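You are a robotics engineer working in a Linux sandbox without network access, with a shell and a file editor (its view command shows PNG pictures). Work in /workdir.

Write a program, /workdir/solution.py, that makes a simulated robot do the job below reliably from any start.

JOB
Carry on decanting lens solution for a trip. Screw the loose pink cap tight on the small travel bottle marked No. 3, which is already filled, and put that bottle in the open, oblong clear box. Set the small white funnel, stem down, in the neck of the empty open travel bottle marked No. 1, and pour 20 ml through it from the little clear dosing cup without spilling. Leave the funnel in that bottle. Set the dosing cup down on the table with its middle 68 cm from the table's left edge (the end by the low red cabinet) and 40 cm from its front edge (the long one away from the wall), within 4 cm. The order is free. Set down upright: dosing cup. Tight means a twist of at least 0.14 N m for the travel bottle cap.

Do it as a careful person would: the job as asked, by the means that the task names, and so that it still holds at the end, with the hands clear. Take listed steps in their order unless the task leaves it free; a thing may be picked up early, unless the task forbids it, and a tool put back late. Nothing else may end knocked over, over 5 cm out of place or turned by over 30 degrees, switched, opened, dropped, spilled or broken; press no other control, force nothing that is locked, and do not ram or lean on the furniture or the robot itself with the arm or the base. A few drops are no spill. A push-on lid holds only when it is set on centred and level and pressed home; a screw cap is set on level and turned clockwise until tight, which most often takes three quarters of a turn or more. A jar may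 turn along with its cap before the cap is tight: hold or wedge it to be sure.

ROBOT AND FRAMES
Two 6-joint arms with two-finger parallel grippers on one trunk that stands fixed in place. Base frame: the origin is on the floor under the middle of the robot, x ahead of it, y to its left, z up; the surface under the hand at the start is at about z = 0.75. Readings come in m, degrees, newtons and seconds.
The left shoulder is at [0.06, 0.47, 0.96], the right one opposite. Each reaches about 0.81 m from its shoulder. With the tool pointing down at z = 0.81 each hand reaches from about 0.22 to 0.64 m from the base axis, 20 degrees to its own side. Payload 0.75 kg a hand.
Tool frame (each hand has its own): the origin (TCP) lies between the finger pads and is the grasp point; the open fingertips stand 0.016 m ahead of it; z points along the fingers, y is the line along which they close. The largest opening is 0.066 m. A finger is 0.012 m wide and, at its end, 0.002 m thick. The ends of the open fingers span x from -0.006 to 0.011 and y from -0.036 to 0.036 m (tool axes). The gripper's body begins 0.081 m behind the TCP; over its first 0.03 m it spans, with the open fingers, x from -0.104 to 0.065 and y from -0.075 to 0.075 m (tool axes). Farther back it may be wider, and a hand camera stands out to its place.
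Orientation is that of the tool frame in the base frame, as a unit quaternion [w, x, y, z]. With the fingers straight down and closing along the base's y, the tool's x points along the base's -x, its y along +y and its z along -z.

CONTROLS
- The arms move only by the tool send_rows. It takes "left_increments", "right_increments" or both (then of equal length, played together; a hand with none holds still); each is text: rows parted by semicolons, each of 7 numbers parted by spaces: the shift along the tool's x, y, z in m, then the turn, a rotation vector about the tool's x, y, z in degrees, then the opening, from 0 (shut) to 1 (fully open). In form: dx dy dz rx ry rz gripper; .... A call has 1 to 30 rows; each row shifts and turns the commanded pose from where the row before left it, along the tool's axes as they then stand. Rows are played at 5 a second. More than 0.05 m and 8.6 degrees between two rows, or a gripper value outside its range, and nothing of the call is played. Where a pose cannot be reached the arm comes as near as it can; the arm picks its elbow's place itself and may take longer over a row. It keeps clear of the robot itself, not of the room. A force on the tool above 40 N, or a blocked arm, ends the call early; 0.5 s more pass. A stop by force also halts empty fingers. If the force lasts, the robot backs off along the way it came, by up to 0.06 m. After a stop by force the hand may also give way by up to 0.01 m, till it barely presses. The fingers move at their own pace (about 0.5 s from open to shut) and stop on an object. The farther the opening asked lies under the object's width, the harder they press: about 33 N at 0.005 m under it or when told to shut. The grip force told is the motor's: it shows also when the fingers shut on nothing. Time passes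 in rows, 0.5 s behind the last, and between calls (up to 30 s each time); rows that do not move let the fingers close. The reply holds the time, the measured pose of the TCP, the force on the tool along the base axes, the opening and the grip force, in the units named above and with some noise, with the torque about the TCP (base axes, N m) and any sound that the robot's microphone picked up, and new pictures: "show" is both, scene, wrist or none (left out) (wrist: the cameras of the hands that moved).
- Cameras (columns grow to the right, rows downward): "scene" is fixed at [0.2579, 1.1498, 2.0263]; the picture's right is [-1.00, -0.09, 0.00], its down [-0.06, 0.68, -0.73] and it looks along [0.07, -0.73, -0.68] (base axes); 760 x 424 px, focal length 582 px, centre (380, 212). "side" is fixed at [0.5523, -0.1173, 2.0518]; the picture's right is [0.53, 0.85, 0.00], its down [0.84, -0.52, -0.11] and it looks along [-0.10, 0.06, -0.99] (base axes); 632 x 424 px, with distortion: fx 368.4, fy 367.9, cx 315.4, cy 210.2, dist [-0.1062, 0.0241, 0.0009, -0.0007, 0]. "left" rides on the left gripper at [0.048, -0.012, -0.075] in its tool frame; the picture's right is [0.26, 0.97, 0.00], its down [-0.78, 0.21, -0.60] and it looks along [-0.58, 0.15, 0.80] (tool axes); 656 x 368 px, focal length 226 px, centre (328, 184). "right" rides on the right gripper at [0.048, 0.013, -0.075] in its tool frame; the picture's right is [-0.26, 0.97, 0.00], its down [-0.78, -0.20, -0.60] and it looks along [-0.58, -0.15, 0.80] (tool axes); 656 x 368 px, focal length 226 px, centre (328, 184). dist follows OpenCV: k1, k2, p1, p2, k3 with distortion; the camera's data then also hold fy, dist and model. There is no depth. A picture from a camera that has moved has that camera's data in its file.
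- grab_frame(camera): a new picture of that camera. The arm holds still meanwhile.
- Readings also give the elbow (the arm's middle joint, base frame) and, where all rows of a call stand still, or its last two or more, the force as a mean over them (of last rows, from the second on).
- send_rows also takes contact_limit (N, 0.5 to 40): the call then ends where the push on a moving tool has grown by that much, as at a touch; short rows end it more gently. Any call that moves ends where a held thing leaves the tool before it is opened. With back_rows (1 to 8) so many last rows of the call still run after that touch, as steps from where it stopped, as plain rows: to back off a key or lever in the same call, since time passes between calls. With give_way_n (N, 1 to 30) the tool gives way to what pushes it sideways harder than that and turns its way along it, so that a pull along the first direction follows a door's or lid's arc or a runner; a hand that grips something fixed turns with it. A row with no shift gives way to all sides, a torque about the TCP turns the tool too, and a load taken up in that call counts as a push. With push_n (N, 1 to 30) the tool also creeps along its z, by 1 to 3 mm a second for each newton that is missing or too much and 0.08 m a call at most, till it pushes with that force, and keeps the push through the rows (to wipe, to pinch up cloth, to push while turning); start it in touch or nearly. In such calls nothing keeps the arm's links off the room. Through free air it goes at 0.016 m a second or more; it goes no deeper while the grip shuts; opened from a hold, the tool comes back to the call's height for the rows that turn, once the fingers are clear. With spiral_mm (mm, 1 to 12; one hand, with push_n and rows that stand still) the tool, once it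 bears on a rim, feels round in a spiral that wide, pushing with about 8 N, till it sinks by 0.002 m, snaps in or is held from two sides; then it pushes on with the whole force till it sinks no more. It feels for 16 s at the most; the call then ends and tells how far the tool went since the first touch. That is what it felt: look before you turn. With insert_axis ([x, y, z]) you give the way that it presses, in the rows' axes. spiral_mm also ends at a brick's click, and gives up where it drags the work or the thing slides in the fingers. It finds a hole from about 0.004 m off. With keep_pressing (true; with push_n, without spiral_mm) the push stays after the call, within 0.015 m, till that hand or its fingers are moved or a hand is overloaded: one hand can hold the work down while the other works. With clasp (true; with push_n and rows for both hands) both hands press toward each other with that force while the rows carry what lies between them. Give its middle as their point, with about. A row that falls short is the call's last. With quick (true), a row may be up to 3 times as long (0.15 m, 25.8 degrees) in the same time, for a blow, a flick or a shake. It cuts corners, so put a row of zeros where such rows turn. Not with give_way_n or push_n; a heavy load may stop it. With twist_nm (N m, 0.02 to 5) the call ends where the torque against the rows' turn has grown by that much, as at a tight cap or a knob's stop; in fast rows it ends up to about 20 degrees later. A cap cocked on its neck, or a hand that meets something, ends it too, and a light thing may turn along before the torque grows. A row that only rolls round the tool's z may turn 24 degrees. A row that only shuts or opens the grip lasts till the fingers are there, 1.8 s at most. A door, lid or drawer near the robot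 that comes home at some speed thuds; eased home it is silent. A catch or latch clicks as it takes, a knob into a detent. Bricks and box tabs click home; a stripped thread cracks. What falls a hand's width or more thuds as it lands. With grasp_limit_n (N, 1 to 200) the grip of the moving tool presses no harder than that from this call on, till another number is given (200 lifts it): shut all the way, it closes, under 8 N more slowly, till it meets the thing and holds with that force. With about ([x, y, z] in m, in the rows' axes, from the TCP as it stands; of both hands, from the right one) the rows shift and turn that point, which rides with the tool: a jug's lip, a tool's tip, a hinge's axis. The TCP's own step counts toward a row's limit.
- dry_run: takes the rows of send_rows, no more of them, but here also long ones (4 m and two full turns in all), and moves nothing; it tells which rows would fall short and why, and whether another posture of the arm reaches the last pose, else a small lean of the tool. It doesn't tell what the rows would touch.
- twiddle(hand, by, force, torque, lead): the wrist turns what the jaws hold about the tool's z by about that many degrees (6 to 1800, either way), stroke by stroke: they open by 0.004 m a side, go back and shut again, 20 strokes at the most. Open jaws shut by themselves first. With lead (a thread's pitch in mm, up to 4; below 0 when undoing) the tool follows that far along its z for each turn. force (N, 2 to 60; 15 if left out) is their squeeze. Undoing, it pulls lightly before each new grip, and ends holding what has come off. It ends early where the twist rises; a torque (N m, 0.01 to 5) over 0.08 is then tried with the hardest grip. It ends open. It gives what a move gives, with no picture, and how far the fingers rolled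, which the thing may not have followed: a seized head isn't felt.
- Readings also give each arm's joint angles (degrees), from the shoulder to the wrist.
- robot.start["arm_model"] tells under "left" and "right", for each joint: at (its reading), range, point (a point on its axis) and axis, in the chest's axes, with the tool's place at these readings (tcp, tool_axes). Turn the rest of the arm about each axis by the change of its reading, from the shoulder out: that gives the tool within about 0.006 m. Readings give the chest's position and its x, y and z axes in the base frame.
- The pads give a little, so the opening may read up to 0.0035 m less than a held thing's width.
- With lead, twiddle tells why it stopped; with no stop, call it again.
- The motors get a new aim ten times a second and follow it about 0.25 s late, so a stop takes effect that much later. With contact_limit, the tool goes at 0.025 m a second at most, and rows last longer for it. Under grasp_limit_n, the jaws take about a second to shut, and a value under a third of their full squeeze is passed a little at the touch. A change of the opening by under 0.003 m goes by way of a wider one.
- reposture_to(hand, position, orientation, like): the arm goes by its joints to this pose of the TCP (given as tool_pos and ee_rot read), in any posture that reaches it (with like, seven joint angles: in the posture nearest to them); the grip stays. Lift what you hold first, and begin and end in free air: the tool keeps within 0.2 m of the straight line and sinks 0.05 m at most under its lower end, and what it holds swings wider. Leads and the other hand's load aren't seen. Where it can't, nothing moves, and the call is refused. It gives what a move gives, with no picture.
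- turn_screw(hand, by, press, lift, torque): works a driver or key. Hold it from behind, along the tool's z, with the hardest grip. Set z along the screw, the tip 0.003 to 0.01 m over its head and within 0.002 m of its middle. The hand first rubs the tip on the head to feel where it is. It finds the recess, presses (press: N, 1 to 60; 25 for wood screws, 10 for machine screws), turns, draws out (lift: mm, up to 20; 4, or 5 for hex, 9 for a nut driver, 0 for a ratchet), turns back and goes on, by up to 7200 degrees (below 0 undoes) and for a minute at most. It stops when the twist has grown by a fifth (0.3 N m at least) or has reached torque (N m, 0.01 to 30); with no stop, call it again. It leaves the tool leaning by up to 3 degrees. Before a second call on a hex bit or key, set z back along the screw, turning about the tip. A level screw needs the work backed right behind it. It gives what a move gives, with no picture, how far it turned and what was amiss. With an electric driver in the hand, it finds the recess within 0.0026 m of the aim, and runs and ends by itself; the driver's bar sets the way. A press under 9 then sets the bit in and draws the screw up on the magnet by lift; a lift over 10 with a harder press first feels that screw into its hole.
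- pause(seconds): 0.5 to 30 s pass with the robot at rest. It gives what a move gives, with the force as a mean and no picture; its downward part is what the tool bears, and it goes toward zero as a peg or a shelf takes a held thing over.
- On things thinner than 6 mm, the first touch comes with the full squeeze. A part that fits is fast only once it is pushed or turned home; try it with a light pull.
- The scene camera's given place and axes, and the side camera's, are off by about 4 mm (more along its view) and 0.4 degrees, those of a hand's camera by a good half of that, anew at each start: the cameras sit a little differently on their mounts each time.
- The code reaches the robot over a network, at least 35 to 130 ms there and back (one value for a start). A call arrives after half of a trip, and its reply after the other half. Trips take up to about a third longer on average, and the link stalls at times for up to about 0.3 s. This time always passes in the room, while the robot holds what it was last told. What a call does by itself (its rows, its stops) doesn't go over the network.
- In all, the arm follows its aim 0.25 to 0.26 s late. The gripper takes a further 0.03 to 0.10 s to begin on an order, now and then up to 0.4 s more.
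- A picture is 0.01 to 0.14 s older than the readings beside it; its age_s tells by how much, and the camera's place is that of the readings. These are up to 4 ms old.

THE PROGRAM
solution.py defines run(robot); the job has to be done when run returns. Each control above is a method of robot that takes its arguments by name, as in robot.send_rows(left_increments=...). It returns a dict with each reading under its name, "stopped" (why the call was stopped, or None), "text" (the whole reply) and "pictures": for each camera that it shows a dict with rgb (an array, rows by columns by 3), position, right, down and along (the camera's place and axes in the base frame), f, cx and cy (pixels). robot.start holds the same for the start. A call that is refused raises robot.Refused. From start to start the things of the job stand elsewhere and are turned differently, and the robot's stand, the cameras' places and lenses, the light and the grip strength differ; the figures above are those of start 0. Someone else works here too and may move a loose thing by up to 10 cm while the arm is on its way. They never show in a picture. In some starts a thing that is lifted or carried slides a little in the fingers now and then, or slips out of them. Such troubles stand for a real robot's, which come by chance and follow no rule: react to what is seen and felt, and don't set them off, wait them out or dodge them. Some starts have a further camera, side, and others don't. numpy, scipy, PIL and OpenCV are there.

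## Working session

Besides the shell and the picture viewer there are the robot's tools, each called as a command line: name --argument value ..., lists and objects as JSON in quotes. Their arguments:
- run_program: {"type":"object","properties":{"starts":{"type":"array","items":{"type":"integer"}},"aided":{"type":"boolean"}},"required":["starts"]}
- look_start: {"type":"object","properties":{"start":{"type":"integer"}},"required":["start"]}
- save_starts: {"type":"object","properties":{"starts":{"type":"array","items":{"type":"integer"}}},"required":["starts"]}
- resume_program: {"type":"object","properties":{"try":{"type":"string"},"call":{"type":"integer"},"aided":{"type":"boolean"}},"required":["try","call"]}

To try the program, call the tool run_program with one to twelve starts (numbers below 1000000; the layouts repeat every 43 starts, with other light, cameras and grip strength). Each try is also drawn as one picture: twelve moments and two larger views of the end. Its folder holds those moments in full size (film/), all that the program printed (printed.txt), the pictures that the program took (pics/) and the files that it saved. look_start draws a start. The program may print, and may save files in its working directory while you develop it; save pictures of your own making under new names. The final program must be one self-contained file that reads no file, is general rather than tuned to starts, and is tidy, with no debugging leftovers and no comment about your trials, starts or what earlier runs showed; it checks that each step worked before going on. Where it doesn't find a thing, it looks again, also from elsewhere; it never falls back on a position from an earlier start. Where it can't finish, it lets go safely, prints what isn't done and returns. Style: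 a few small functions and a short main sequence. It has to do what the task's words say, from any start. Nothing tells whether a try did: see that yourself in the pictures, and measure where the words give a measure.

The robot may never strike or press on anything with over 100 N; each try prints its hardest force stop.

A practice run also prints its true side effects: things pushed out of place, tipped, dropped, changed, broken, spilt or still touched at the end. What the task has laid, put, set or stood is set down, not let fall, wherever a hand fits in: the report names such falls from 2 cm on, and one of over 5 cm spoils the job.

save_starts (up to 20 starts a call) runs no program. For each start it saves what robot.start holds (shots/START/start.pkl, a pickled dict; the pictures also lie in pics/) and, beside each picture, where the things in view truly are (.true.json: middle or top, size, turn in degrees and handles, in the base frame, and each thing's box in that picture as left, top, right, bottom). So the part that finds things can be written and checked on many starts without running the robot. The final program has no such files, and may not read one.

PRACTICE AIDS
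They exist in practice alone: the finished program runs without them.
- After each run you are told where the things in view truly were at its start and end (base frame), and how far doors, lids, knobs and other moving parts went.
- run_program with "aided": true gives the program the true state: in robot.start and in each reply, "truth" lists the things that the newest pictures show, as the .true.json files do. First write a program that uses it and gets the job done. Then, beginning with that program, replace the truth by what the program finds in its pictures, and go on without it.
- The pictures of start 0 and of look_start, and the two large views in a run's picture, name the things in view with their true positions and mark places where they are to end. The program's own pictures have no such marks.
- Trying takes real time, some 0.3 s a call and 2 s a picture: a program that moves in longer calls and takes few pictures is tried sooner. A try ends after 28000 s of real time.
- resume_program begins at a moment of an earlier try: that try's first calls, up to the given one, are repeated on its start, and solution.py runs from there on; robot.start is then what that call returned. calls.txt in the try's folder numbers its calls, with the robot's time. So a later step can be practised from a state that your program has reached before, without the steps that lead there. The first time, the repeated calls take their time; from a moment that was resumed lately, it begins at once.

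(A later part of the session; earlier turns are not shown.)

```bash
cd /workdir; cat src/a_head.py src/b_arm.py
```

```text
"""Cap and pack the filled travel bottle, fill the empty one through the funnel, park the cup.

The wood has almost no blue in it, so clear, white and pink things stand out in the blue
channel, and their outlines are fitted there. Every sighting also calibrates the joint
readings, so that the hands go where the cameras see things. Lengths are in m, angles in degrees.
"""
from collections import namedtuple
from contextlib import suppress
from copy import copy

import cv2
import numpy as np
from scipy.ndimage import map_coordinates
from scipy.optimize import least_squares, minimize
from scipy.spatial.transform import Rotation

TABLE = 0.75
SAFE = 0.125  # the height over the table from which on nothing is in the way
STAND = (0.175, 0.084)  # the front of the robot's stand, and its height over the table
UP = np.array([0.0, 0.0, 1.0])
ORIGIN = np.zeros(3)

# Outlines of the round things as (radius, height), from the foot up.
CAP = np.array([(12.8, 0), (12.8, 21.4), (12.3, 22)]) / 1000
CUP = np.array([(15.5, 0), (20.4, 41)]) / 1000
CUP_TAPER = 2 * (CUP[1, 0] - CUP[0, 0]) / CUP[1, 1]
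FUNNEL = np.array([(4.9, 0), (6, 24.8), (24.5, 51), (25.3, 56)]) / 1000
BOTTLE = np.array([(15.7, 0), (16.7, 2), (16.7, 52.4), (15.7, 55.2), (9.3, 61), (9.3, 79)]) / 1000
CAPPED = np.vstack([BOTTLE[:4], [0.0128, 0.058], CAP[1:] + [0, 0.063]])
FUNNELLED = np.vstack([BOTTLE, FUNNEL[2:] + [0, 0.052]])
BOX_RIM, BOX_FLOOR = np.array([(81, 45, 61), (70, 35, 0)]) / 1000  # half length, half width, height


class Trouble(Exception):
    """A step did not work out."""


class NoRoom(Trouble):
    """No way was found to reach a thing or a place."""


# ---------------------------------------------------------------- geometry

def about_y(degrees):
    c, s = np.cos(np.radians(degrees)), np.sin(np.radians(degrees))
    return np.array([[c, 0, s], [0, 1, 0], [-s, 0, c]])


def about_z(degrees):
    c, s = np.cos(np.radians(degrees)), np.sin(np.radians(degrees))
    return np.array([[c, -s, 0], [s, c, 0], [0, 0, 1]])


def unit(v):
    return v / np.linalg.norm(v, axis=-1, keepdims=True)


def apart(a, b):
    """The level distance between two places."""
    return float(np.hypot(a[0] - b[0], a[1] - b[1]))


def angle(a, b):
    return float(np.degrees(np.arccos(np.clip(unit(a) @ unit(b), -1, 1))))


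def on_table(xy, height=0.0):
    return np.array([xy[0], xy[1], TABLE + height])


class Pose(namedtuple("Pose", "origin axes")):
    def place(self, local):
        return self.origin + np.asarray(local) @ self.axes.T

    def local(self, place):
        return (np.asarray(place) - self.origin) @ self.axes

    def then(self, other):
        return Pose(self.place(other.origin), self.axes @ other.axes)

    def to(self, other):
        """The other pose as seen from this one."""
        return Pose(self.local(other.origin), self.axes.T @ other.axes)


def standing(foot, axis):
    """The pose of a round thing."""
    across = unit(np.cross(axis, [0.3, 0.9, 0.1]))
    return Pose(foot, np.transpose([across, np.cross(axis, across), axis]))


def given_camera(picture):
    return Pose(np.array(picture["position"]), np.transpose([picture[k] for k in ("right", "down", "along")]))


# ---------------------------------------------------------------- arms

UPPER_ARM, FOREARM, HAND = np.array([0.06, 0.0, 0.3]), 0.3, 0.1997
JOINT_LOW = np.array([-170, -100, 32, -170, -100, -172])
JOINT_HIGH = np.array([170, 67, 172, 170, 120, 172])
ELBOW_BENT = 50  # with a straighter elbow, friction alone reads as a force that stops the arm
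JOINT_DOUBT = np.array([1.2, 1.5, 1.5, 3.5, 2.5, 3.0])  # how far the readings may be off
LEAD_RISING = np.array([0.07, -0.25, 0.05, 0, 0.1, 0])  # how far a joint's aim has to lead it
LEAD_FALLING = np.array([-0.07, -1.6, -0.7, 0, -0.3, 0])

Load = namedtuple("Load", "thing foot up")  # a held thing, with its foot and axis in tool axes


def leaning(tilt, roll=0.0):
    """The vertical in the axes of a tool that leans outward from straight down and is rolled."""
    return (about_y(180 - tilt) @ about_z(roll))[2]


class Arm:
    """One arm. Its joints are heading, shoulder, elbow, forearm roll, wrist and tool roll."""

    def __init__(self, robot, side, readings):
        self.robot, self.side, self.readings = robot, side, readings
        self.shoulder = np.array([0.06, 0.47 if side == "left" else -0.47, 0.96])
        self.offsets = np.zeros(6)  # true joint angles less their readings
        self.camera = self.read_pose().to(given_camera(readings["pictures"][side]))  # in tool axes
        self.aim, self.synced = self.joints(), False
        self.up, self.roll, self.opening, self.load, self.gap = -UP, None, 1.0, None, None

    def read(self, name):
        return self.readings[f"{self.side}_{name}"]

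    def chain(self, q):
        fore = about_z(q[0]) @ about_y(q[1] + q[2])
        axes = fore @ about_z(q[3]) @ about_y(q[4]) @ about_z(q[5])
        elbow = self.shoulder + about_z(q[0]) @ about_y(q[1]) @ UPPER_ARM
        return Pose(elbow + FOREARM * fore[:, 2] + HAND * axes[:, 2], axes)

    def read_pose(self):
        axes = Rotation.from_quat(np.roll(self.read("ee_rot"), -1)).as_matrix()
        return Pose(np.array(self.read("tool_pos")), axes)

    def joints(self):
        """The joint readings, sharpened with the finer reading of the tool's place."""
        q = np.delete(self.read("joint angles"), 2) * ([-1, 1, 1, -1, 1, -1] if self.side == "left" else 1)
        at = self.chain(q).origin
        slopes = np.array([self.chain(q + step).origin - at for step in np.eye(6)]).T
        return q + np.linalg.lstsq(slopes, self.read("tool_pos") - at, rcond=None)[0]

    def pose(self):
        """Where the tool truly is."""
        return self.chain(self.joints() + self.offsets)

    def posture(self, place, up, point=ORIGIN, roll=None):
        """Joint readings that bring a point of the tool to a place with its direction `up` vertical.

        With `roll` the last joint is set and the forearm levels the tool. Without it the forearm
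        stays unrolled, which lets the wrist pass through straight. None if it is out of reach.
        """
        tilt = angle(up, -UP)
        if roll is None and tilt < 12:
            roll = self.aim[5]
        q = np.zeros(6)
        q[0] = np.degrees(np.arctan2(*(place - self.shoulder)[1::-1]))
        q[5] = np.degrees(np.arctan2(up[1], -up[0])) if roll is None else roll
        axes = about_z(q[0]) @ about_y(180 - tilt) @ about_z(q[5])
        wrist = place - axes @ (point + HAND * UP) - self.shoulder
        if np.linalg.norm(wrist) > 0.615:
            return None
        span = min(np.linalg.norm(wrist), 0.595)
        bend = np.degrees(np.arccos(span / 0.606))
        q[1:3] = angle(wrist, UP) - bend - 11, 2 * bend + 11
        q[4] = 180 - tilt - q[1] - q[2]
        free = [0, 1, 2, 4, 5] if roll is None else [0, 1, 2, 3, 4]

        def miss(q):
            tool = self.chain(q + self.offsets)
            return np.r_[tool.place(point) - place, 0.2 * (tool.axes @ up - UP)]

        for _ in range(12):
            error = miss(q)
            if np.linalg.norm(error) < 1e-5:
                return q if np.all((JOINT_LOW < q) & (q < JOINT_HIGH)) else None
            slopes = np.array([miss(q + 0.01 * np.eye(6)[j]) - error for j in free]).T / 0.01
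            q[free] -= np.clip(np.linalg.lstsq(slopes, error, rcond=None)[0], -15, 15)
        return None

    def call(self, control, **arguments):
        reply = getattr(self.robot, control)(**arguments)
        self.readings.update(reply)
        if reply["stopped"] or "short" in reply["text"] or {"push_n", "twist_nm"} & set(arguments):
            self.forget_aim()
        return reply

    def forget_aim(self):
        self.aim, self.synced = self.joints(), False
        self.roll = None if self.roll is None else self.aim[5]

    def rows(self, steps, **options):
        """Play steps given as shift and turn in tool axes."""
        text = "; ".join(" ".join(f"{v:.6f}" for v in (*step, self.opening)) for step in steps)
        return self.call("send_rows", **{f"{self.side}_increments": text}, **options)

    def sync(self):
        """Make the robot's own aim known again by naming it outright."""
        goal = self.aim * [1, 1, 1, abs(self.aim[3]) > 1.5, 1, 1]
        tool = self.chain(goal)
        like = np.insert(goal * ([-1, 1, 1, -1, 1, -1] if self.side == "left" else 1), 2, 0)
        self.call("reposture_to", hand=self.side, position=tool.origin.tolist(), like=like.tolist(),
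                  orientation=np.roll(Rotation.from_matrix(tool.axes).as_quat(), 1).tolist())
        self.aim, self.synced = goal, True

    def step(self, start, end):
        """The row that leads from one posture to another."""
        step = self.chain(start).to(self.chain(end))
        return np.r_[step.origin, Rotation.from_matrix(step.axes).as_rotvec(degrees=True)]

    def follow(self, aims, speed):
        """Lead the aim through joint positions, starting and ending softly."""
        aims = np.vstack([self.aim, *(np.linspace(p, q, 2 + int(np.abs(p - q).max() / 8))[1:]
                                      for p, q in zip([self.aim, *aims], aims))])
        lengths = [max(*np.linalg.norm(self.step(p, q).reshape(2, 3), axis=1) * [1, 0.0065], 0.006 * np.abs(p - q).max())
                   for p, q in zip(aims, aims[1:])]
        marks = np.r_[0, np.cumsum(np.add(lengths, 1e-6))]
        ends = np.linspace(0, marks[-1], 2 + int(marks[-1] / (3.8 * speed)))
        for start, end in zip(ends, ends[1:]):
            t = np.linspace(0, 1, 2 + int(1.5 * (end - start) / (0.2 * speed)))[1:]
            steps = []
            for mark in start + (end - start) * t * t * (3 - 2 * t):
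                q = np.array([np.interp(mark, marks, column) for column in aims.T])
                if abs(q[4]) < 2 and mark < marks[-1]:
                    q[4] = np.copysign(2, q[4])  # the robot's own solver sticks at a straight wrist
                steps.append(self.step(self.aim, q))
                self.aim = q
            reply = self.rows(steps + [np.zeros(6)])
            if reply["stopped"] or "short" in reply["text"]:
                raise Trouble(f"the {self.side} arm was held up: {reply['stopped'] or 'out of reach'}")

    def glide(self, postures, speed=0.15):
        """Go through postures, aiming as far ahead of each joint as its friction needs."""
        if not self.synced:
            self.sync()
        now = self.joints()
        lag, aims = self.aim - now, []
        for goal in postures:
            lag = np.where(goal > now + 0.05, np.maximum(lag, LEAD_RISING), lag)
            lag = np.where(goal < now - 0.05, np.minimum(lag, LEAD_FALLING), lag)
            aims.append(goal + lag * [1, 1, 1, 0, 1, 0])
            now = goal
        self.follow(aims, speed)

    def reach(self, place, up, point=ORIGIN, roll=None):
        posture = self.posture(place, up, point, roll)
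        if posture is None:
            raise Trouble(f"the {self.side} arm cannot reach {np.round(place, 2)}")
        return posture

    def go(self, place, up, point=ORIGIN, roll=None, speed=0.15, within=np.inf):
        """Bring a point of the tool to a place along a straight line, and correct what is left."""
        goal, start = self.reach(place, up, point, roll), self.pose().place(point)
        count = int(np.linalg.norm(place - start) / 0.03) + 1
        alike = angle(up, self.up) < 5 and (roll is None) == (self.roll is None)
        way = [self.posture(start + t * (place - start), unit(self.up + t * (up - self.up)), point,
                            None if roll is None else self.aim[5] + t * (roll - self.aim[5]))
               for t in np.arange(1, count) / count if alike]
        self.up, self.roll = up, roll
        self.glide([q for q in way if q is not None] + [goal], speed)
        for _ in range(4):
            if np.linalg.norm((self.pose().place(point) - place) * [1, 1, 0.6]) > within:
                self.glide([goal], speed)

    def move(self, place, point=ORIGIN, **manner):
        """Go to a place without turning the hand."""
        self.go(place, self.up, point, self.roll, **manner)

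    def carry(self, foot, **manner):
        """Bring the load's foot to a place, with the load upright."""
        self.go(foot, self.load.up, self.load.foot, self.roll, **manner)

    def load_foot(self):
        return self.pose().place(self.load.foot)

    def hang(self, up):
        """How far the fingers or their load hang below the TCP."""
        return max(0.02, -self.load.foot @ up if self.load else 0)

    def rise(self):
        shortfall = TABLE + SAFE + self.hang(self.up) - self.pose().origin[2]
        if shortfall > 0.008:
            self.move(self.pose().origin + shortfall * UP, speed=0.1)

    def travel(self, place, up, point=ORIGIN, roll=None):
        """Go to a place by way of the safe height."""
        self.rise()
        shortfall = TABLE + SAFE + self.hang(up) + point @ up - place[2]
        self.go(place + max(shortfall, 0) * UP, up, point, roll, speed=0.12 if self.load else 0.2)
        if shortfall > 0:
            self.move(place, point, speed=0.1)

    def turns_to(self, foot):
        """The turns of heading, shoulder and wrist that bring the load's foot to a place nearby."""
        q, joints = self.joints() + self.offsets, np.eye(6)[[0, 1, 4]]
        slopes = np.array([self.chain(q + 0.1 * joint).place(self.load.foot) - self.load_foot() for joint in joints]) / 0.1
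        return np.linalg.solve(slopes.T, foot - self.load_foot()) @ joints

    def nudge(self, turns):
        self.follow([self.aim + turns], 0.03)

    def home_in(self, foot):
        """Sink the load's foot right through a place and a little beyond it.

        The elbow moves in jerks, so it rests. Heading and wrist take aim, and the shoulder does the rest.
        """
        self.carry(foot + 0.02 * UP, speed=0.04, within=0.004)
        for _ in range(40):
            turns = self.turns_to(foot)
            off = np.abs(turns) > [0.025, 0.8, 1, 1, 0.07, 1]
            if not off.any():
                break
            steps = 0.6 * turns + np.sign(turns) * [0.015, 0, 0, 0, 0.04, 0]
            steps[1] = np.clip(turns[1] - 0.6, 0, 0.4)
            self.nudge(steps * off)
        self.nudge(self.turns_to(foot - 0.007 * UP) * [0, 1, 0, 0, 0, 0])

    def park(self):
        wrist = self.shoulder + [0.27, 0, 0.26]
        if not self.synced or apart(self.pose().place(-HAND * UP), wrist) > 0.02:
            self.rise()
            self.sync()
            self.travel(wrist, self.load.up if self.load else -UP, -HAND * UP, self.roll if self.load else 0)

    def view(self):
        picture = self.rows([np.zeros(6)], show="wrist")["pictures"][self.side]
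        return View(picture, self.pose().then(self.camera))

    def grip(self, width, force=None):
        """Open the fingers to a width, or shut them with a force."""
        self.opening = min(width / 0.066, 1.0)
        self.rows([np.zeros(6)] * (8 if force else 3), **({"grasp_limit_n": force} if force else {}))
        self.gap = self.read("finger_gap")

    def balls(self, gap):
        """The hand as balls in tool axes: x, y, z and radius."""
        finger = np.linspace([0.003, gap / 2 + 0.001, 0.009, 0.008], [0, gap / 2 + 0.012, -0.065, 0.024], 6)
        rail = [[x, y, -0.1, 0.024] for x in (-0.015, 0.015) for y in np.linspace(-0.055, 0.055, 5)]
        return np.vstack([finger, finger * [1, -1, 1, 1], rail, [*self.camera.origin, 0.015],
                          [-0.08, 0, -0.11, 0.035], [0, 0, -0.15, 0.04], [0, 0, -0.2, 0.04]])
```

```bash
cd /workdir; cat src/c_vision.py src/d_world.py
```

```text
# ---------------------------------------------------------------- pictures

EDGE_BLOOM = 0.4  # pixels by which blur widens a bright thing
FINGERTIPS = np.array([[0.0083, -0.0335, 0.016], [0.0080, 0.0335, 0.016]])  # their inner corners

Fit = namedtuple("Fit", "foot axis score")


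class View:
    """A picture with its camera and the maps that outlines are fitted to."""

    def __init__(self, picture, camera=None):
        self.picture, self.camera = picture, camera or given_camera(picture)
        self.focal = np.array([picture["f"], picture.get("fy", picture["f"])])
        self.centre = np.array([picture["cx"], picture["cy"]]) - 0.5
        self.dist = picture.get("dist", (0, 0))
        rgb = picture["rgb"].astype(np.float32)
        red, green, blue = cv2.split(cv2.GaussianBlur(rgb, (0, 0), 1.2))
        self.wood = (blue < 0.45 * red) & (green < 0.75 * red) & (green > 0.4 * red) & (red > 35)
        level = np.percentile(red[self.wood], 70) if self.wood.sum() > 500 else 150
        self.rgb = rgb * np.float32(150 / level)
        pink = (blue > 0.95 * green) & (green < 0.8 * red) & (blue > 0.5 * red) & (red - green > 0.05 * level)
        self.pink = pink.astype(np.float32)
        dark = ((red - blue < 0.12 * level) & (red < 0.42 * level) & ~pink).astype(np.uint8)
        dark = cv2.dilate(cv2.morphologyEx(dark, cv2.MORPH_OPEN, np.ones((7, 7))), np.ones((7, 7)))
        self.free = np.pad(1 - dark[2:-2, 2:-2], 2).astype(np.float32)  # not hidden by the robot
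        self.grey = np.clip((np.minimum(blue, green - 0.2 * red) / (red + 1) - 0.36) / 0.12, -1, 1) * self.free
        self.shade_with(self.rgb[..., 2])

    def shade_with(self, shade):
        """Choose the map in which things are brighter than the wood."""
        self.shade = cv2.GaussianBlur(shade, (0, 0), 0.6)
        slope = np.dstack(np.gradient(np.log(cv2.GaussianBlur(self.shade, (0, 0), 0.7) + 15))[::-1])
        self.slope = slope * (self.free / np.sqrt((slope ** 2).sum(2) + 0.05 ** 2))[..., None]
        return self

    def pinkness(self):
        """This view for the pink cap, which has little blue in it when the hand shades it."""
        return copy(self).shade_with(np.maximum(2 * (self.rgb[..., 2] - self.rgb[..., 1]) + 150, 0))

    def stretch(self, x):
        r2 = (x * x).sum(-1, keepdims=True)
        return 1 + self.dist[0] * r2 + self.dist[1] * r2 * r2

    def project(self, places):
        x = self.camera.local(places)
        x = x[..., :2] / np.maximum(x[..., 2:], 1e-3)
        return x * self.stretch(x) * self.focal + self.centre

    def ray(self, pixels):
        seen = x = (np.asarray(pixels) - self.centre) / self.focal
        for _ in range(5):
            x = seen / self.stretch(x)
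        return unit(np.concatenate([x, np.ones_like(x[..., :1])], -1) @ self.camera.axes.T)

    def at_height(self, pixels, z):
        rays = self.ray(pixels)
        return self.camera.origin + rays * (z - self.camera.origin[2]) / rays[..., 2:]

    def hide(self, shape, foot, axis):
        """Leave out what lies behind a round thing."""
        turns = np.linspace(0, 2 * np.pi, 24)
        rings = [standing(foot, axis).place(np.c_[np.cos(turns), np.sin(turns), np.ones(24)] * [r + 0.001, r + 0.001, z])
                 for r, z in shape]
        for pair in zip(rings, rings[1:]):
            cv2.fillConvexPoly(self.free, cv2.convexHull(self.project(np.vstack(pair)).astype(np.int32)), 0)
        self.slope, self.grey = self.slope * self.free[..., None], self.grey * self.free


def sample(image, pixels):
    return map_coordinates(image, np.moveaxis(pixels, -1, 0)[::-1], order=1, mode="nearest")


def silhouette(shape, eye):
    """Points and outward normals of a round shape's outline as seen from an eye, in its own axes."""
    sides = np.diff(shape, axis=0)
    slants = np.r_[-np.pi / 2, np.arctan2(-sides[:, 0], sides[:, 1]), np.pi / 2]
    parts, around = [], np.linspace(0, 2 * np.pi, 72, endpoint=False)
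    for (r, z), low, high in zip(shape, slants, slants[1:]):
        slant = np.arctan((r - eye[0] * np.cos(around) - eye[1] * np.sin(around)) / (eye[2] - z + 1e-9))
        parts.append(np.stack(np.broadcast_arrays(r, z, around, slant), 1)[(low <= slant) & (slant <= high)])
    for corner, side, slant in zip(shape, sides, slants[1:]):
        count = 1 + int(np.linalg.norm(side) / 0.0015)
        r, z = (corner + side * (np.arange(count)[:, None] + 0.5) / count).T
        cosine = (r + np.tan(slant) * (z - eye[2])) / (np.hypot(*eye[:2]) + 1e-9)
        for sign in (1, -1):
            turn = np.arctan2(eye[1], eye[0]) + sign * np.arccos(np.clip(cosine, -1, 1))
            parts.append(np.stack(np.broadcast_arrays(r, z, turn, slant), 1)[np.abs(cosine) < 1])
    r, z, turn, slant = np.vstack(parts).T
    points = np.c_[r * np.cos(turn), r * np.sin(turn), z]
    normals = np.c_[np.cos(slant) * np.cos(turn), np.cos(slant) * np.sin(turn), np.sin(slant)]
    levels = np.r_[shape[:, 1], np.linspace(0, shape[-1, 1], 30)]
    along = (levels - eye[2]) / (points[:, 2:] - eye[2] + 1e-9)
    passing = np.hypot(*(eye[i] + along * (points[:, i:i + 1] - eye[i]) for i in (0, 1)))
    outer = (passing - np.interp(levels, shape[:, 1], shape[:, 0])).min(1) > -2e-4
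    return points[outer], normals[outer]


def outline(view, shape, foot, axis):
    """The outline of a thing in a view: places, pixels and the pixels' outward normals."""
    body = standing(foot, axis)
    points, normals = silhouette(shape, body.local(view.camera.origin))
    places = body.place(points)
    pixels = view.project(places)
    keep = np.unique(np.round(pixels / 1.5), axis=0, return_index=True)[1]
    return places[keep], pixels[keep], unit((normals @ body.axes.T @ view.camera.axes)[keep, :2])


def slide(view, shape, foot, axis, span):
    """Shift an outline across the view, at three distances, to where the edges suit it best."""
    fits = []
    sight = foot + axis * shape[:, 1].mean() - view.camera.origin
    for scale in (0.94, 1.0, 1.06):
        tried = foot + sight * (scale - 1)
        _, pixels, normals = outline(view, shape, tried, axis)
        pixel_size = scale * max(sight @ view.camera.axes[:, 2], 0.03) / view.focal[0]
        reach = 1 + int(span / pixel_size)
        inside = np.all((pixels > -reach) & (pixels < np.add(view.shade.shape[::-1], reach - 1)), axis=1)
        slope = np.pad(view.slope, ((2 * reach,) * 2, (2 * reach,) * 2, (0, 0)))
        votes = np.zeros((2 * reach + 1,) * 2)
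        for (u, v), normal in zip(np.round(pixels[inside]).astype(int) + reach, normals[inside]):
            votes -= slope[v:v + 2 * reach + 1, u:u + 2 * reach + 1] @ normal
        shift = np.array(np.unravel_index(votes.argmax(), votes.shape)[::-1]) - reach
        fits.append(Fit(tried + view.camera.axes[:, :2] @ shift * pixel_size, axis, votes.max() / len(pixels)))
    return max(fits, key=lambda fit: fit.score)


def nearest_edges(view, pixels, normals, reach):
    """How far outward of each outline pixel the edge lies, and how clear it is (0 to 1)."""
    steps = np.arange(-reach - 2, reach + 2.01, 0.25)
    shade = sample(view.shade, pixels[:, None] + steps[:, None] * normals[:, None])
    fall, steps = shade[:, :-6] - shade[:, 6:], steps[3:-3]
    clear = np.tanh(fall / (shade[:, 6:] + 15) / 0.6) * np.exp(-0.5 * (steps / reach) ** 2)
    clear *= (fall >= np.roll(fall, 1, 1)) & (fall >= np.roll(fall, -1, 1))
    return steps[clear.argmax(1)] - EDGE_BLOOM, np.clip(clear.max(1), 0, 1) * sample(view.free, pixels)


def snap(view, shape, foot, axis, lean):
    """Draw an outline onto the nearest edges; its axis may change by about `lean` degrees."""
    turned = np.zeros(3)
    stiffness = 2 / np.r_[[0.02] * 3, [np.radians(lean)] * 3]
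    for reach in (4, 3, 2, 2, 1.5, 1.5):
        places, pixels, normals = outline(view, shape, foot, axis)
        gaps, clear = nearest_edges(view, pixels, normals, reach)
        middle = foot + axis * shape[:, 1].mean()
        nudges = [*np.eye(3), *(np.cross(e, places - middle) for e in np.eye(3))]
        slopes = np.array([((view.project(places + 1e-5 * n) - pixels) * normals).sum(1) for n in nudges]).T / 1e-5
        change = np.zeros(6)
        for _ in range(5):
            weights = np.sqrt(clear / (1 + ((gaps - slopes @ change) / (0.3 * reach)) ** 2))
            change = np.linalg.lstsq(np.vstack([slopes * weights[:, None], np.diag(stiffness)]),
                                     np.r_[gaps * weights, stiffness * np.r_[ORIGIN, -turned]], rcond=None)[0]
        turned += change[3:]
        axis = Rotation.from_rotvec(change[3:]).apply(axis)
        foot = middle + change[:3] - axis * shape[:, 1].mean()
    seen = max(sample(view.free, pixels).sum(), 0.5 * len(pixels))
    return Fit(foot, axis, (clear * np.exp(-0.5 * (gaps - slopes @ change) ** 2)).sum() / seen)


def locate(view, shape, foot, axis=UP, span=0.02, lean=2.0):
    """Fit a thing that is within about `span` of where it is expected."""
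    for width in (span, 0.004):
        foot = slide(view, shape, foot, axis, width).foot
    return snap(view, shape, foot, axis, lean)


def score_spots(view, shape, spots):
    """How well a standing shape suits the edges at each of many spots, and how much of it is in view."""
    scores, seen = np.zeros((2, len(spots)))
    toward = (view.camera.origin - spots) @ [1, 1j, 0]
    rings = np.round(np.abs(toward) / 0.05)
    maps = np.dstack([view.slope, view.free])
    for ring in np.unique(rings):
        these = rings == ring
        points, normals = silhouette(shape, np.array([0.05 * ring, 0, view.camera.origin[2] - TABLE]))
        keep = np.unique(np.round(points / 0.004), axis=0, return_index=True)[1]
        turn = np.exp(1j * np.angle(toward[these]))[:, None]
        points, normals = (np.stack(np.broadcast_arrays((turn * (v @ [1, 1j, 0])).real, (turn * (v @ [1, 1j, 0])).imag,
                                                        v[:, 2]), -1) for v in (points[keep], normals[keep]))
        pixels = view.project(spots[these, None] + points).astype(np.float32)
        found = cv2.remap(maps, pixels, None, cv2.INTER_LINEAR)
        scores[these] = -(found[..., :2] * unit(normals @ view.camera.axes[:, :2])).sum(2).mean(1)
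        seen[these] = found[..., 2].mean(1)
    return scores, seen


def foot_colour(view, colour, shape, fit):
    """The median of a colour map over the lowest part of a fitted thing."""
    across = unit(np.cross(fit.axis, view.camera.origin - fit.foot))
    heights, turns = np.mgrid[0.004:0.012:5j, -0.7:0.7:7j][..., None]
    around = np.cos(turns) * np.cross(across, fit.axis) + np.sin(turns) * across
    return np.median(sample(colour, view.project(fit.foot + heights * fit.axis + 0.9 * shape[0, 0] * around)))


def box_score(view, box):
    """How grey it is within the outline of the box (x, y, yaw), and how little so around it."""
    ring = np.c_[np.cos(np.arange(40) * np.pi / 20), np.sin(np.arange(40) * np.pi / 20), np.ones(40)]
    ring = np.sign(ring) * np.abs(ring) ** 0.35
    corners = Pose(on_table(box), about_z(box[2])).place(np.vstack([ring * BOX_RIM, ring * BOX_FLOOR]))
    hull = cv2.convexHull(view.project(corners).astype(np.float32))[:, 0]
    hull = np.vstack([hull, hull[0]])
    way = np.r_[0, np.cumsum(np.linalg.norm(np.diff(hull, axis=0), axis=1))]
    edge = np.transpose([np.interp(np.linspace(0, way[-1], 80), way, column) for column in hull.T])
    inner, outer = (sample(view.grey, edge.mean(0) + np.multiply.outer(sizes, edge - edge.mean(0))).mean()
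                    for sizes in ([0.6, 0.8, 0.9, 0.96], [1.04, 1.1, 1.2]))
    return (inner - outer) / 2


def fit_box(view, xy):
    """The x, y and yaw of the box near a place, and the score of that fit."""
    shifts = np.mgrid[-0.04:0.04:5j, -0.04:0.04:5j, 0:160:9j].reshape(3, -1).T
    guess = max(shifts + [*xy[:2], 0], key=lambda box: box_score(view, box))
    best = minimize(lambda box: -box_score(view, box), guess, method="Nelder-Mead",
                    options=dict(initial_simplex=guess + np.vstack([ORIGIN, np.diag([0.01, 0.01, 10])]), maxfev=120))
    return best.x, -best.fun


def wood_end(view, lines):
    """The place where the wood ends on lines that lead off the table side by side, or None."""
    pixels = view.project(lines)
    seen = sample(view.free, pixels)
    wood = (2 * sample(view.wood.astype(np.float32), pixels) - 1) * seen
    end = np.cumsum(wood.sum(0)).argmax()
    before, after = wood[:, max(end - 8, 0):end + 1].mean(1), wood[:, end:end + 9].mean(1)
    return lines[0, end] if 8 <= end < lines.shape[1] - 8 and np.mean(before - after > 1.2) > 0.3 else None


def fingertip_pixels(pictures, side):
    """The inner corners of the open fingertips: they stay dark while the background changes."""
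    red = np.max([picture["rgb"][..., 0] for picture in pictures], axis=0).astype(np.float32)
    red = red if side == "left" else red[:, ::-1]
    corners = []
    for corner, outward in (((234, 96), (1, -1)), ((382, 134), (-0.3, -1))):
        patch = cv2.resize(red[corner[1]:corner[1] + 40, corner[0]:corner[0] + 40], None, fx=4, fy=4)
        dark = np.argwhere(patch < np.percentile(patch, [4, 60]).mean())[:, ::-1] / 4 - 0.375 + corner
        corners.append(dark[np.argmax(dark @ outward)])
    return np.array(corners) if side == "left" else np.array(corners)[::-1] * [-1, 1] + [red.shape[1] - 1, 0]


def seat_camera(arm, pictures):
    """Shift a hand's camera to where it sees the open fingertips in their true place."""
    rays = View(pictures[0], arm.camera).ray(fingertip_pixels(pictures, arm.side))
    tips = FINGERTIPS if arm.side == "left" else FINGERTIPS[::-1] * [1, -1, 1]
    across = np.eye(3) - rays[:, :, None] * rays[:, None]
    shift = np.linalg.solve(across.sum(0) + 0.03 * np.eye(3), np.einsum("nij,nj->i", across, tips - arm.camera.origin))
    if np.linalg.norm(shift) < 0.006:
        arm.camera = Pose(arm.camera.origin + shift, arm.camera.axes)
# ---------------------------------------------------------------- what is where

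SURE_FIT, FAIR_FIT = 0.5, 0.33  # scores that tell a thing from others, and that tell it is still there
GRID = np.stack(np.meshgrid(np.arange(0.19, 0.78, 0.003), np.arange(-0.56, 0.45, 0.003), TABLE, indexing="ij"), -1)[:, :, 0]

Sighting = namedtuple("Sighting", "arm joints mark seen")


class Mark:
    """A spot on the table where a thing has stood still."""

    def __init__(self, xy):
        self.guess = self.xy = np.array(xy[:2])


class Thing:
    """A round thing, gripped at the height `waist` with a force. Its foot is None unless it is known to stand there."""

    def __init__(self, name, shape, waist, force):
        self.name, self.shape, self.waist, self.force = name, shape, waist, force
        self.height, self.width = shape[-1, 1], 2 * shape[:, 0].max()
        self.opening = min(self.width + 0.024, 0.066)
        self.foot = self.mark = None

    def stand(self, xy):
        self.foot, self.mark = on_table(xy), Mark(xy)

    def at(self, height):
        return self.foot + height * UP


class World:
    """The arms, the things, and all sightings, from which the errors of the joint readings are reckoned."""

    def __init__(self, robot):
        self.robot = robot
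        readings = dict(robot.start)
        self.left, self.right = self.arms = [Arm(robot, side, readings) for side in ("left", "right")]
        self.cap, self.full, self.empty, self.funnel, self.cup = self.things = [
            Thing("the pink cap", CAP, 0.021, 200), Thing("bottle No. 3", BOTTLE, 0.046, 15),
            Thing("bottle No. 1", BOTTLE, 0.046, 15), Thing("the funnel", FUNNEL, 0.053, 22),
            Thing("the dosing cup", CUP, 0.025, 11)]
        self.capped = Thing("the capped bottle", CAPPED, 0.078, 200)
        self.funnelled = Thing("the bottle with the funnel", FUNNELLED, 0.046, 15)
        self.box = self.bare = self.corner = None
        self.sightings, self.least_bend = [], ELBOW_BENT

    def join(self, part, bottle, whole):
        """From now on, a bottle and the part on it are one thing."""
        self.things = [whole] + [thing for thing in self.things if thing not in (part, bottle)]
        whole.foot, whole.mark = bottle.foot, bottle.mark

    def missing(self):
        held = [arm.load.thing for arm in self.arms if arm.load]
        return [thing for thing in self.things if thing.foot is None and thing not in held]

    def need(self, *things):
        names = [thing.name for thing in self.missing() if thing in things] + ["the box"] * (self.box is None)
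        if names:
            raise Trouble(f"cannot find {' and '.join(names)}")

    def use(self, arm):
        """Give an arm the room over the table."""
        (self.right if arm is self.left else self.left).park()
        return arm

    def nearest_arms(self, place):
        return sorted(self.arms, key=lambda arm: apart(arm.shoulder, place))

    def posts(self, *but):
        """All that stands on the table but some things, as upright cylinders: x, y, radius and height."""
        posts = [(*thing.foot[:2], thing.width / 2, thing.height)
                 for thing in self.things if thing.foot is not None and thing not in but]
        if self.box is not None and "box" not in but:
            posts += [(*self.box[:2] + t * about_z(self.box[2])[:2, 0], 0.052, BOX_RIM[2]) for t in (-0.04, 0, 0.04)]
        return np.reshape(posts, (-1, 4))

    def gap(self, places, *but):
        """The level distance from places to whatever stands nearest."""
        posts = self.posts(*but)
        return (np.linalg.norm(places[..., None, :2] - posts[:, :2], axis=-1) - posts[:, 2]).min(-1, initial=1)

    def room(self, arm, posture, opening, *but):
        """How far the hand keeps from the things and the robot's stand in a posture."""
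        if posture is None or posture[2] < self.least_bend:
            return -1
        balls, posts = arm.balls(opening), self.posts(*but)
        true, read = (arm.chain(q).place(balls[:, :3]) - TABLE * UP for q in (posture + arm.offsets, posture))
        read -= 0.01  # the robot keeps this much farther from its stand, going by its readings
        beside = np.c_[np.linalg.norm(true[:, None, :2] - posts[:, :2], axis=2) - posts[:, 2],
                       np.minimum(true, read)[:, 0] - STAND[0]]
        above = np.c_[true[:, 2:] - posts[:, 3], np.minimum(true, read)[:, 2] - STAND[1]]
        return (np.hypot(beside.clip(0), above.clip(0)) - balls[:, 3:]).min()

    def calibrate(self):
        marks = list({sighting.mark: None for sighting in self.sightings})

        def errors(x):
            offsets, spots = dict(zip(self.arms, x[:12].reshape(2, 6))), dict(zip(marks, x[12:].reshape(-1, 2)))
            found = [x[:12] / np.tile(JOINT_DOUBT, 2), *((spots[mark] - mark.guess) / 0.03 for mark in marks)]
            for arm, joints, mark, (middle, height) in self.sightings:
                camera = arm.chain(joints + offsets[arm]).then(arm.camera)
                miss, far = camera.local(on_table(spots[mark], height)) - middle, np.linalg.norm(middle)
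                deep = unit(middle) * (miss @ unit(middle))
                miss = (miss - deep) / (0.0007 + 0.003 * far) + deep / (0.001 + 0.05 * far ** 2)
                found.append(miss / (1 + miss @ miss / 9) ** 0.35)
            return np.concatenate(found)

        x = np.concatenate([self.left.offsets, self.right.offsets, *(mark.xy for mark in marks)])
        x = least_squares(errors, x, x_scale="jac", max_nfev=8).x
        self.left.offsets, self.right.offsets = x[:12].reshape(2, 6)
        for mark, xy in zip(marks, x[12:].reshape(-1, 2)):
            mark.xy = xy

    def sight(self, arm, view, thing, fit):
        """Take in a fit of a standing thing; its top in this latest sighting says where it is."""
        height = thing.shape[:, 1].mean()
        middle, top = view.camera.local(fit.foot + np.outer([height, thing.height], fit.axis))
        self.sightings.append(Sighting(arm, arm.joints(), thing.mark, (middle, height)))
        self.calibrate()
        camera = arm.pose().then(arm.camera)
        ray = camera.axes @ top
        by_size, by_height = (0.0007 + 0.035 * ray @ ray) / fit.score, 0.0015 / unit(ray)[2]  # doubts about its distance
        ray *= 1 + ((TABLE + thing.height - camera.origin[2]) / ray[2] - 1) / (1 + (by_height / by_size) ** 2)
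        thing.foot = camera.origin + ray - thing.height * UP

    def suits(self, view, thing, fit):
        """Whether a fit is fair, stands on a free part of the table and has the thing's colour."""
        foot = view.at_height(view.project(fit.foot), TABLE)
        pink = foot_colour(view, view.pink, thing.shape, fit) > 0.5
        return (fit.score > FAIR_FIT and abs(fit.foot[2] - TABLE) < 0.035 and pink == (thing is self.cap)
                and self.gap(foot, thing, "box") > 0.005)

    def sees(self, arm, thing, view, span=0.006):
        """Whether a hand's view has a thing about where it was. If so, its place is renewed."""
        fits = (locate(view, thing.shape, thing.foot, span=width) for width in {0.006, span} if view)
        fit = max((fit for fit in fits if self.suits(view, thing, fit)), key=lambda fit: fit.score, default=None)
        if fit:
            self.sight(arm, view, thing, fit)
        return bool(fit)

    def confirm(self, arm, thing, view):
        if not self.sees(arm, thing, view):
            raise Trouble(f"{thing.name} is not where it should be")
```

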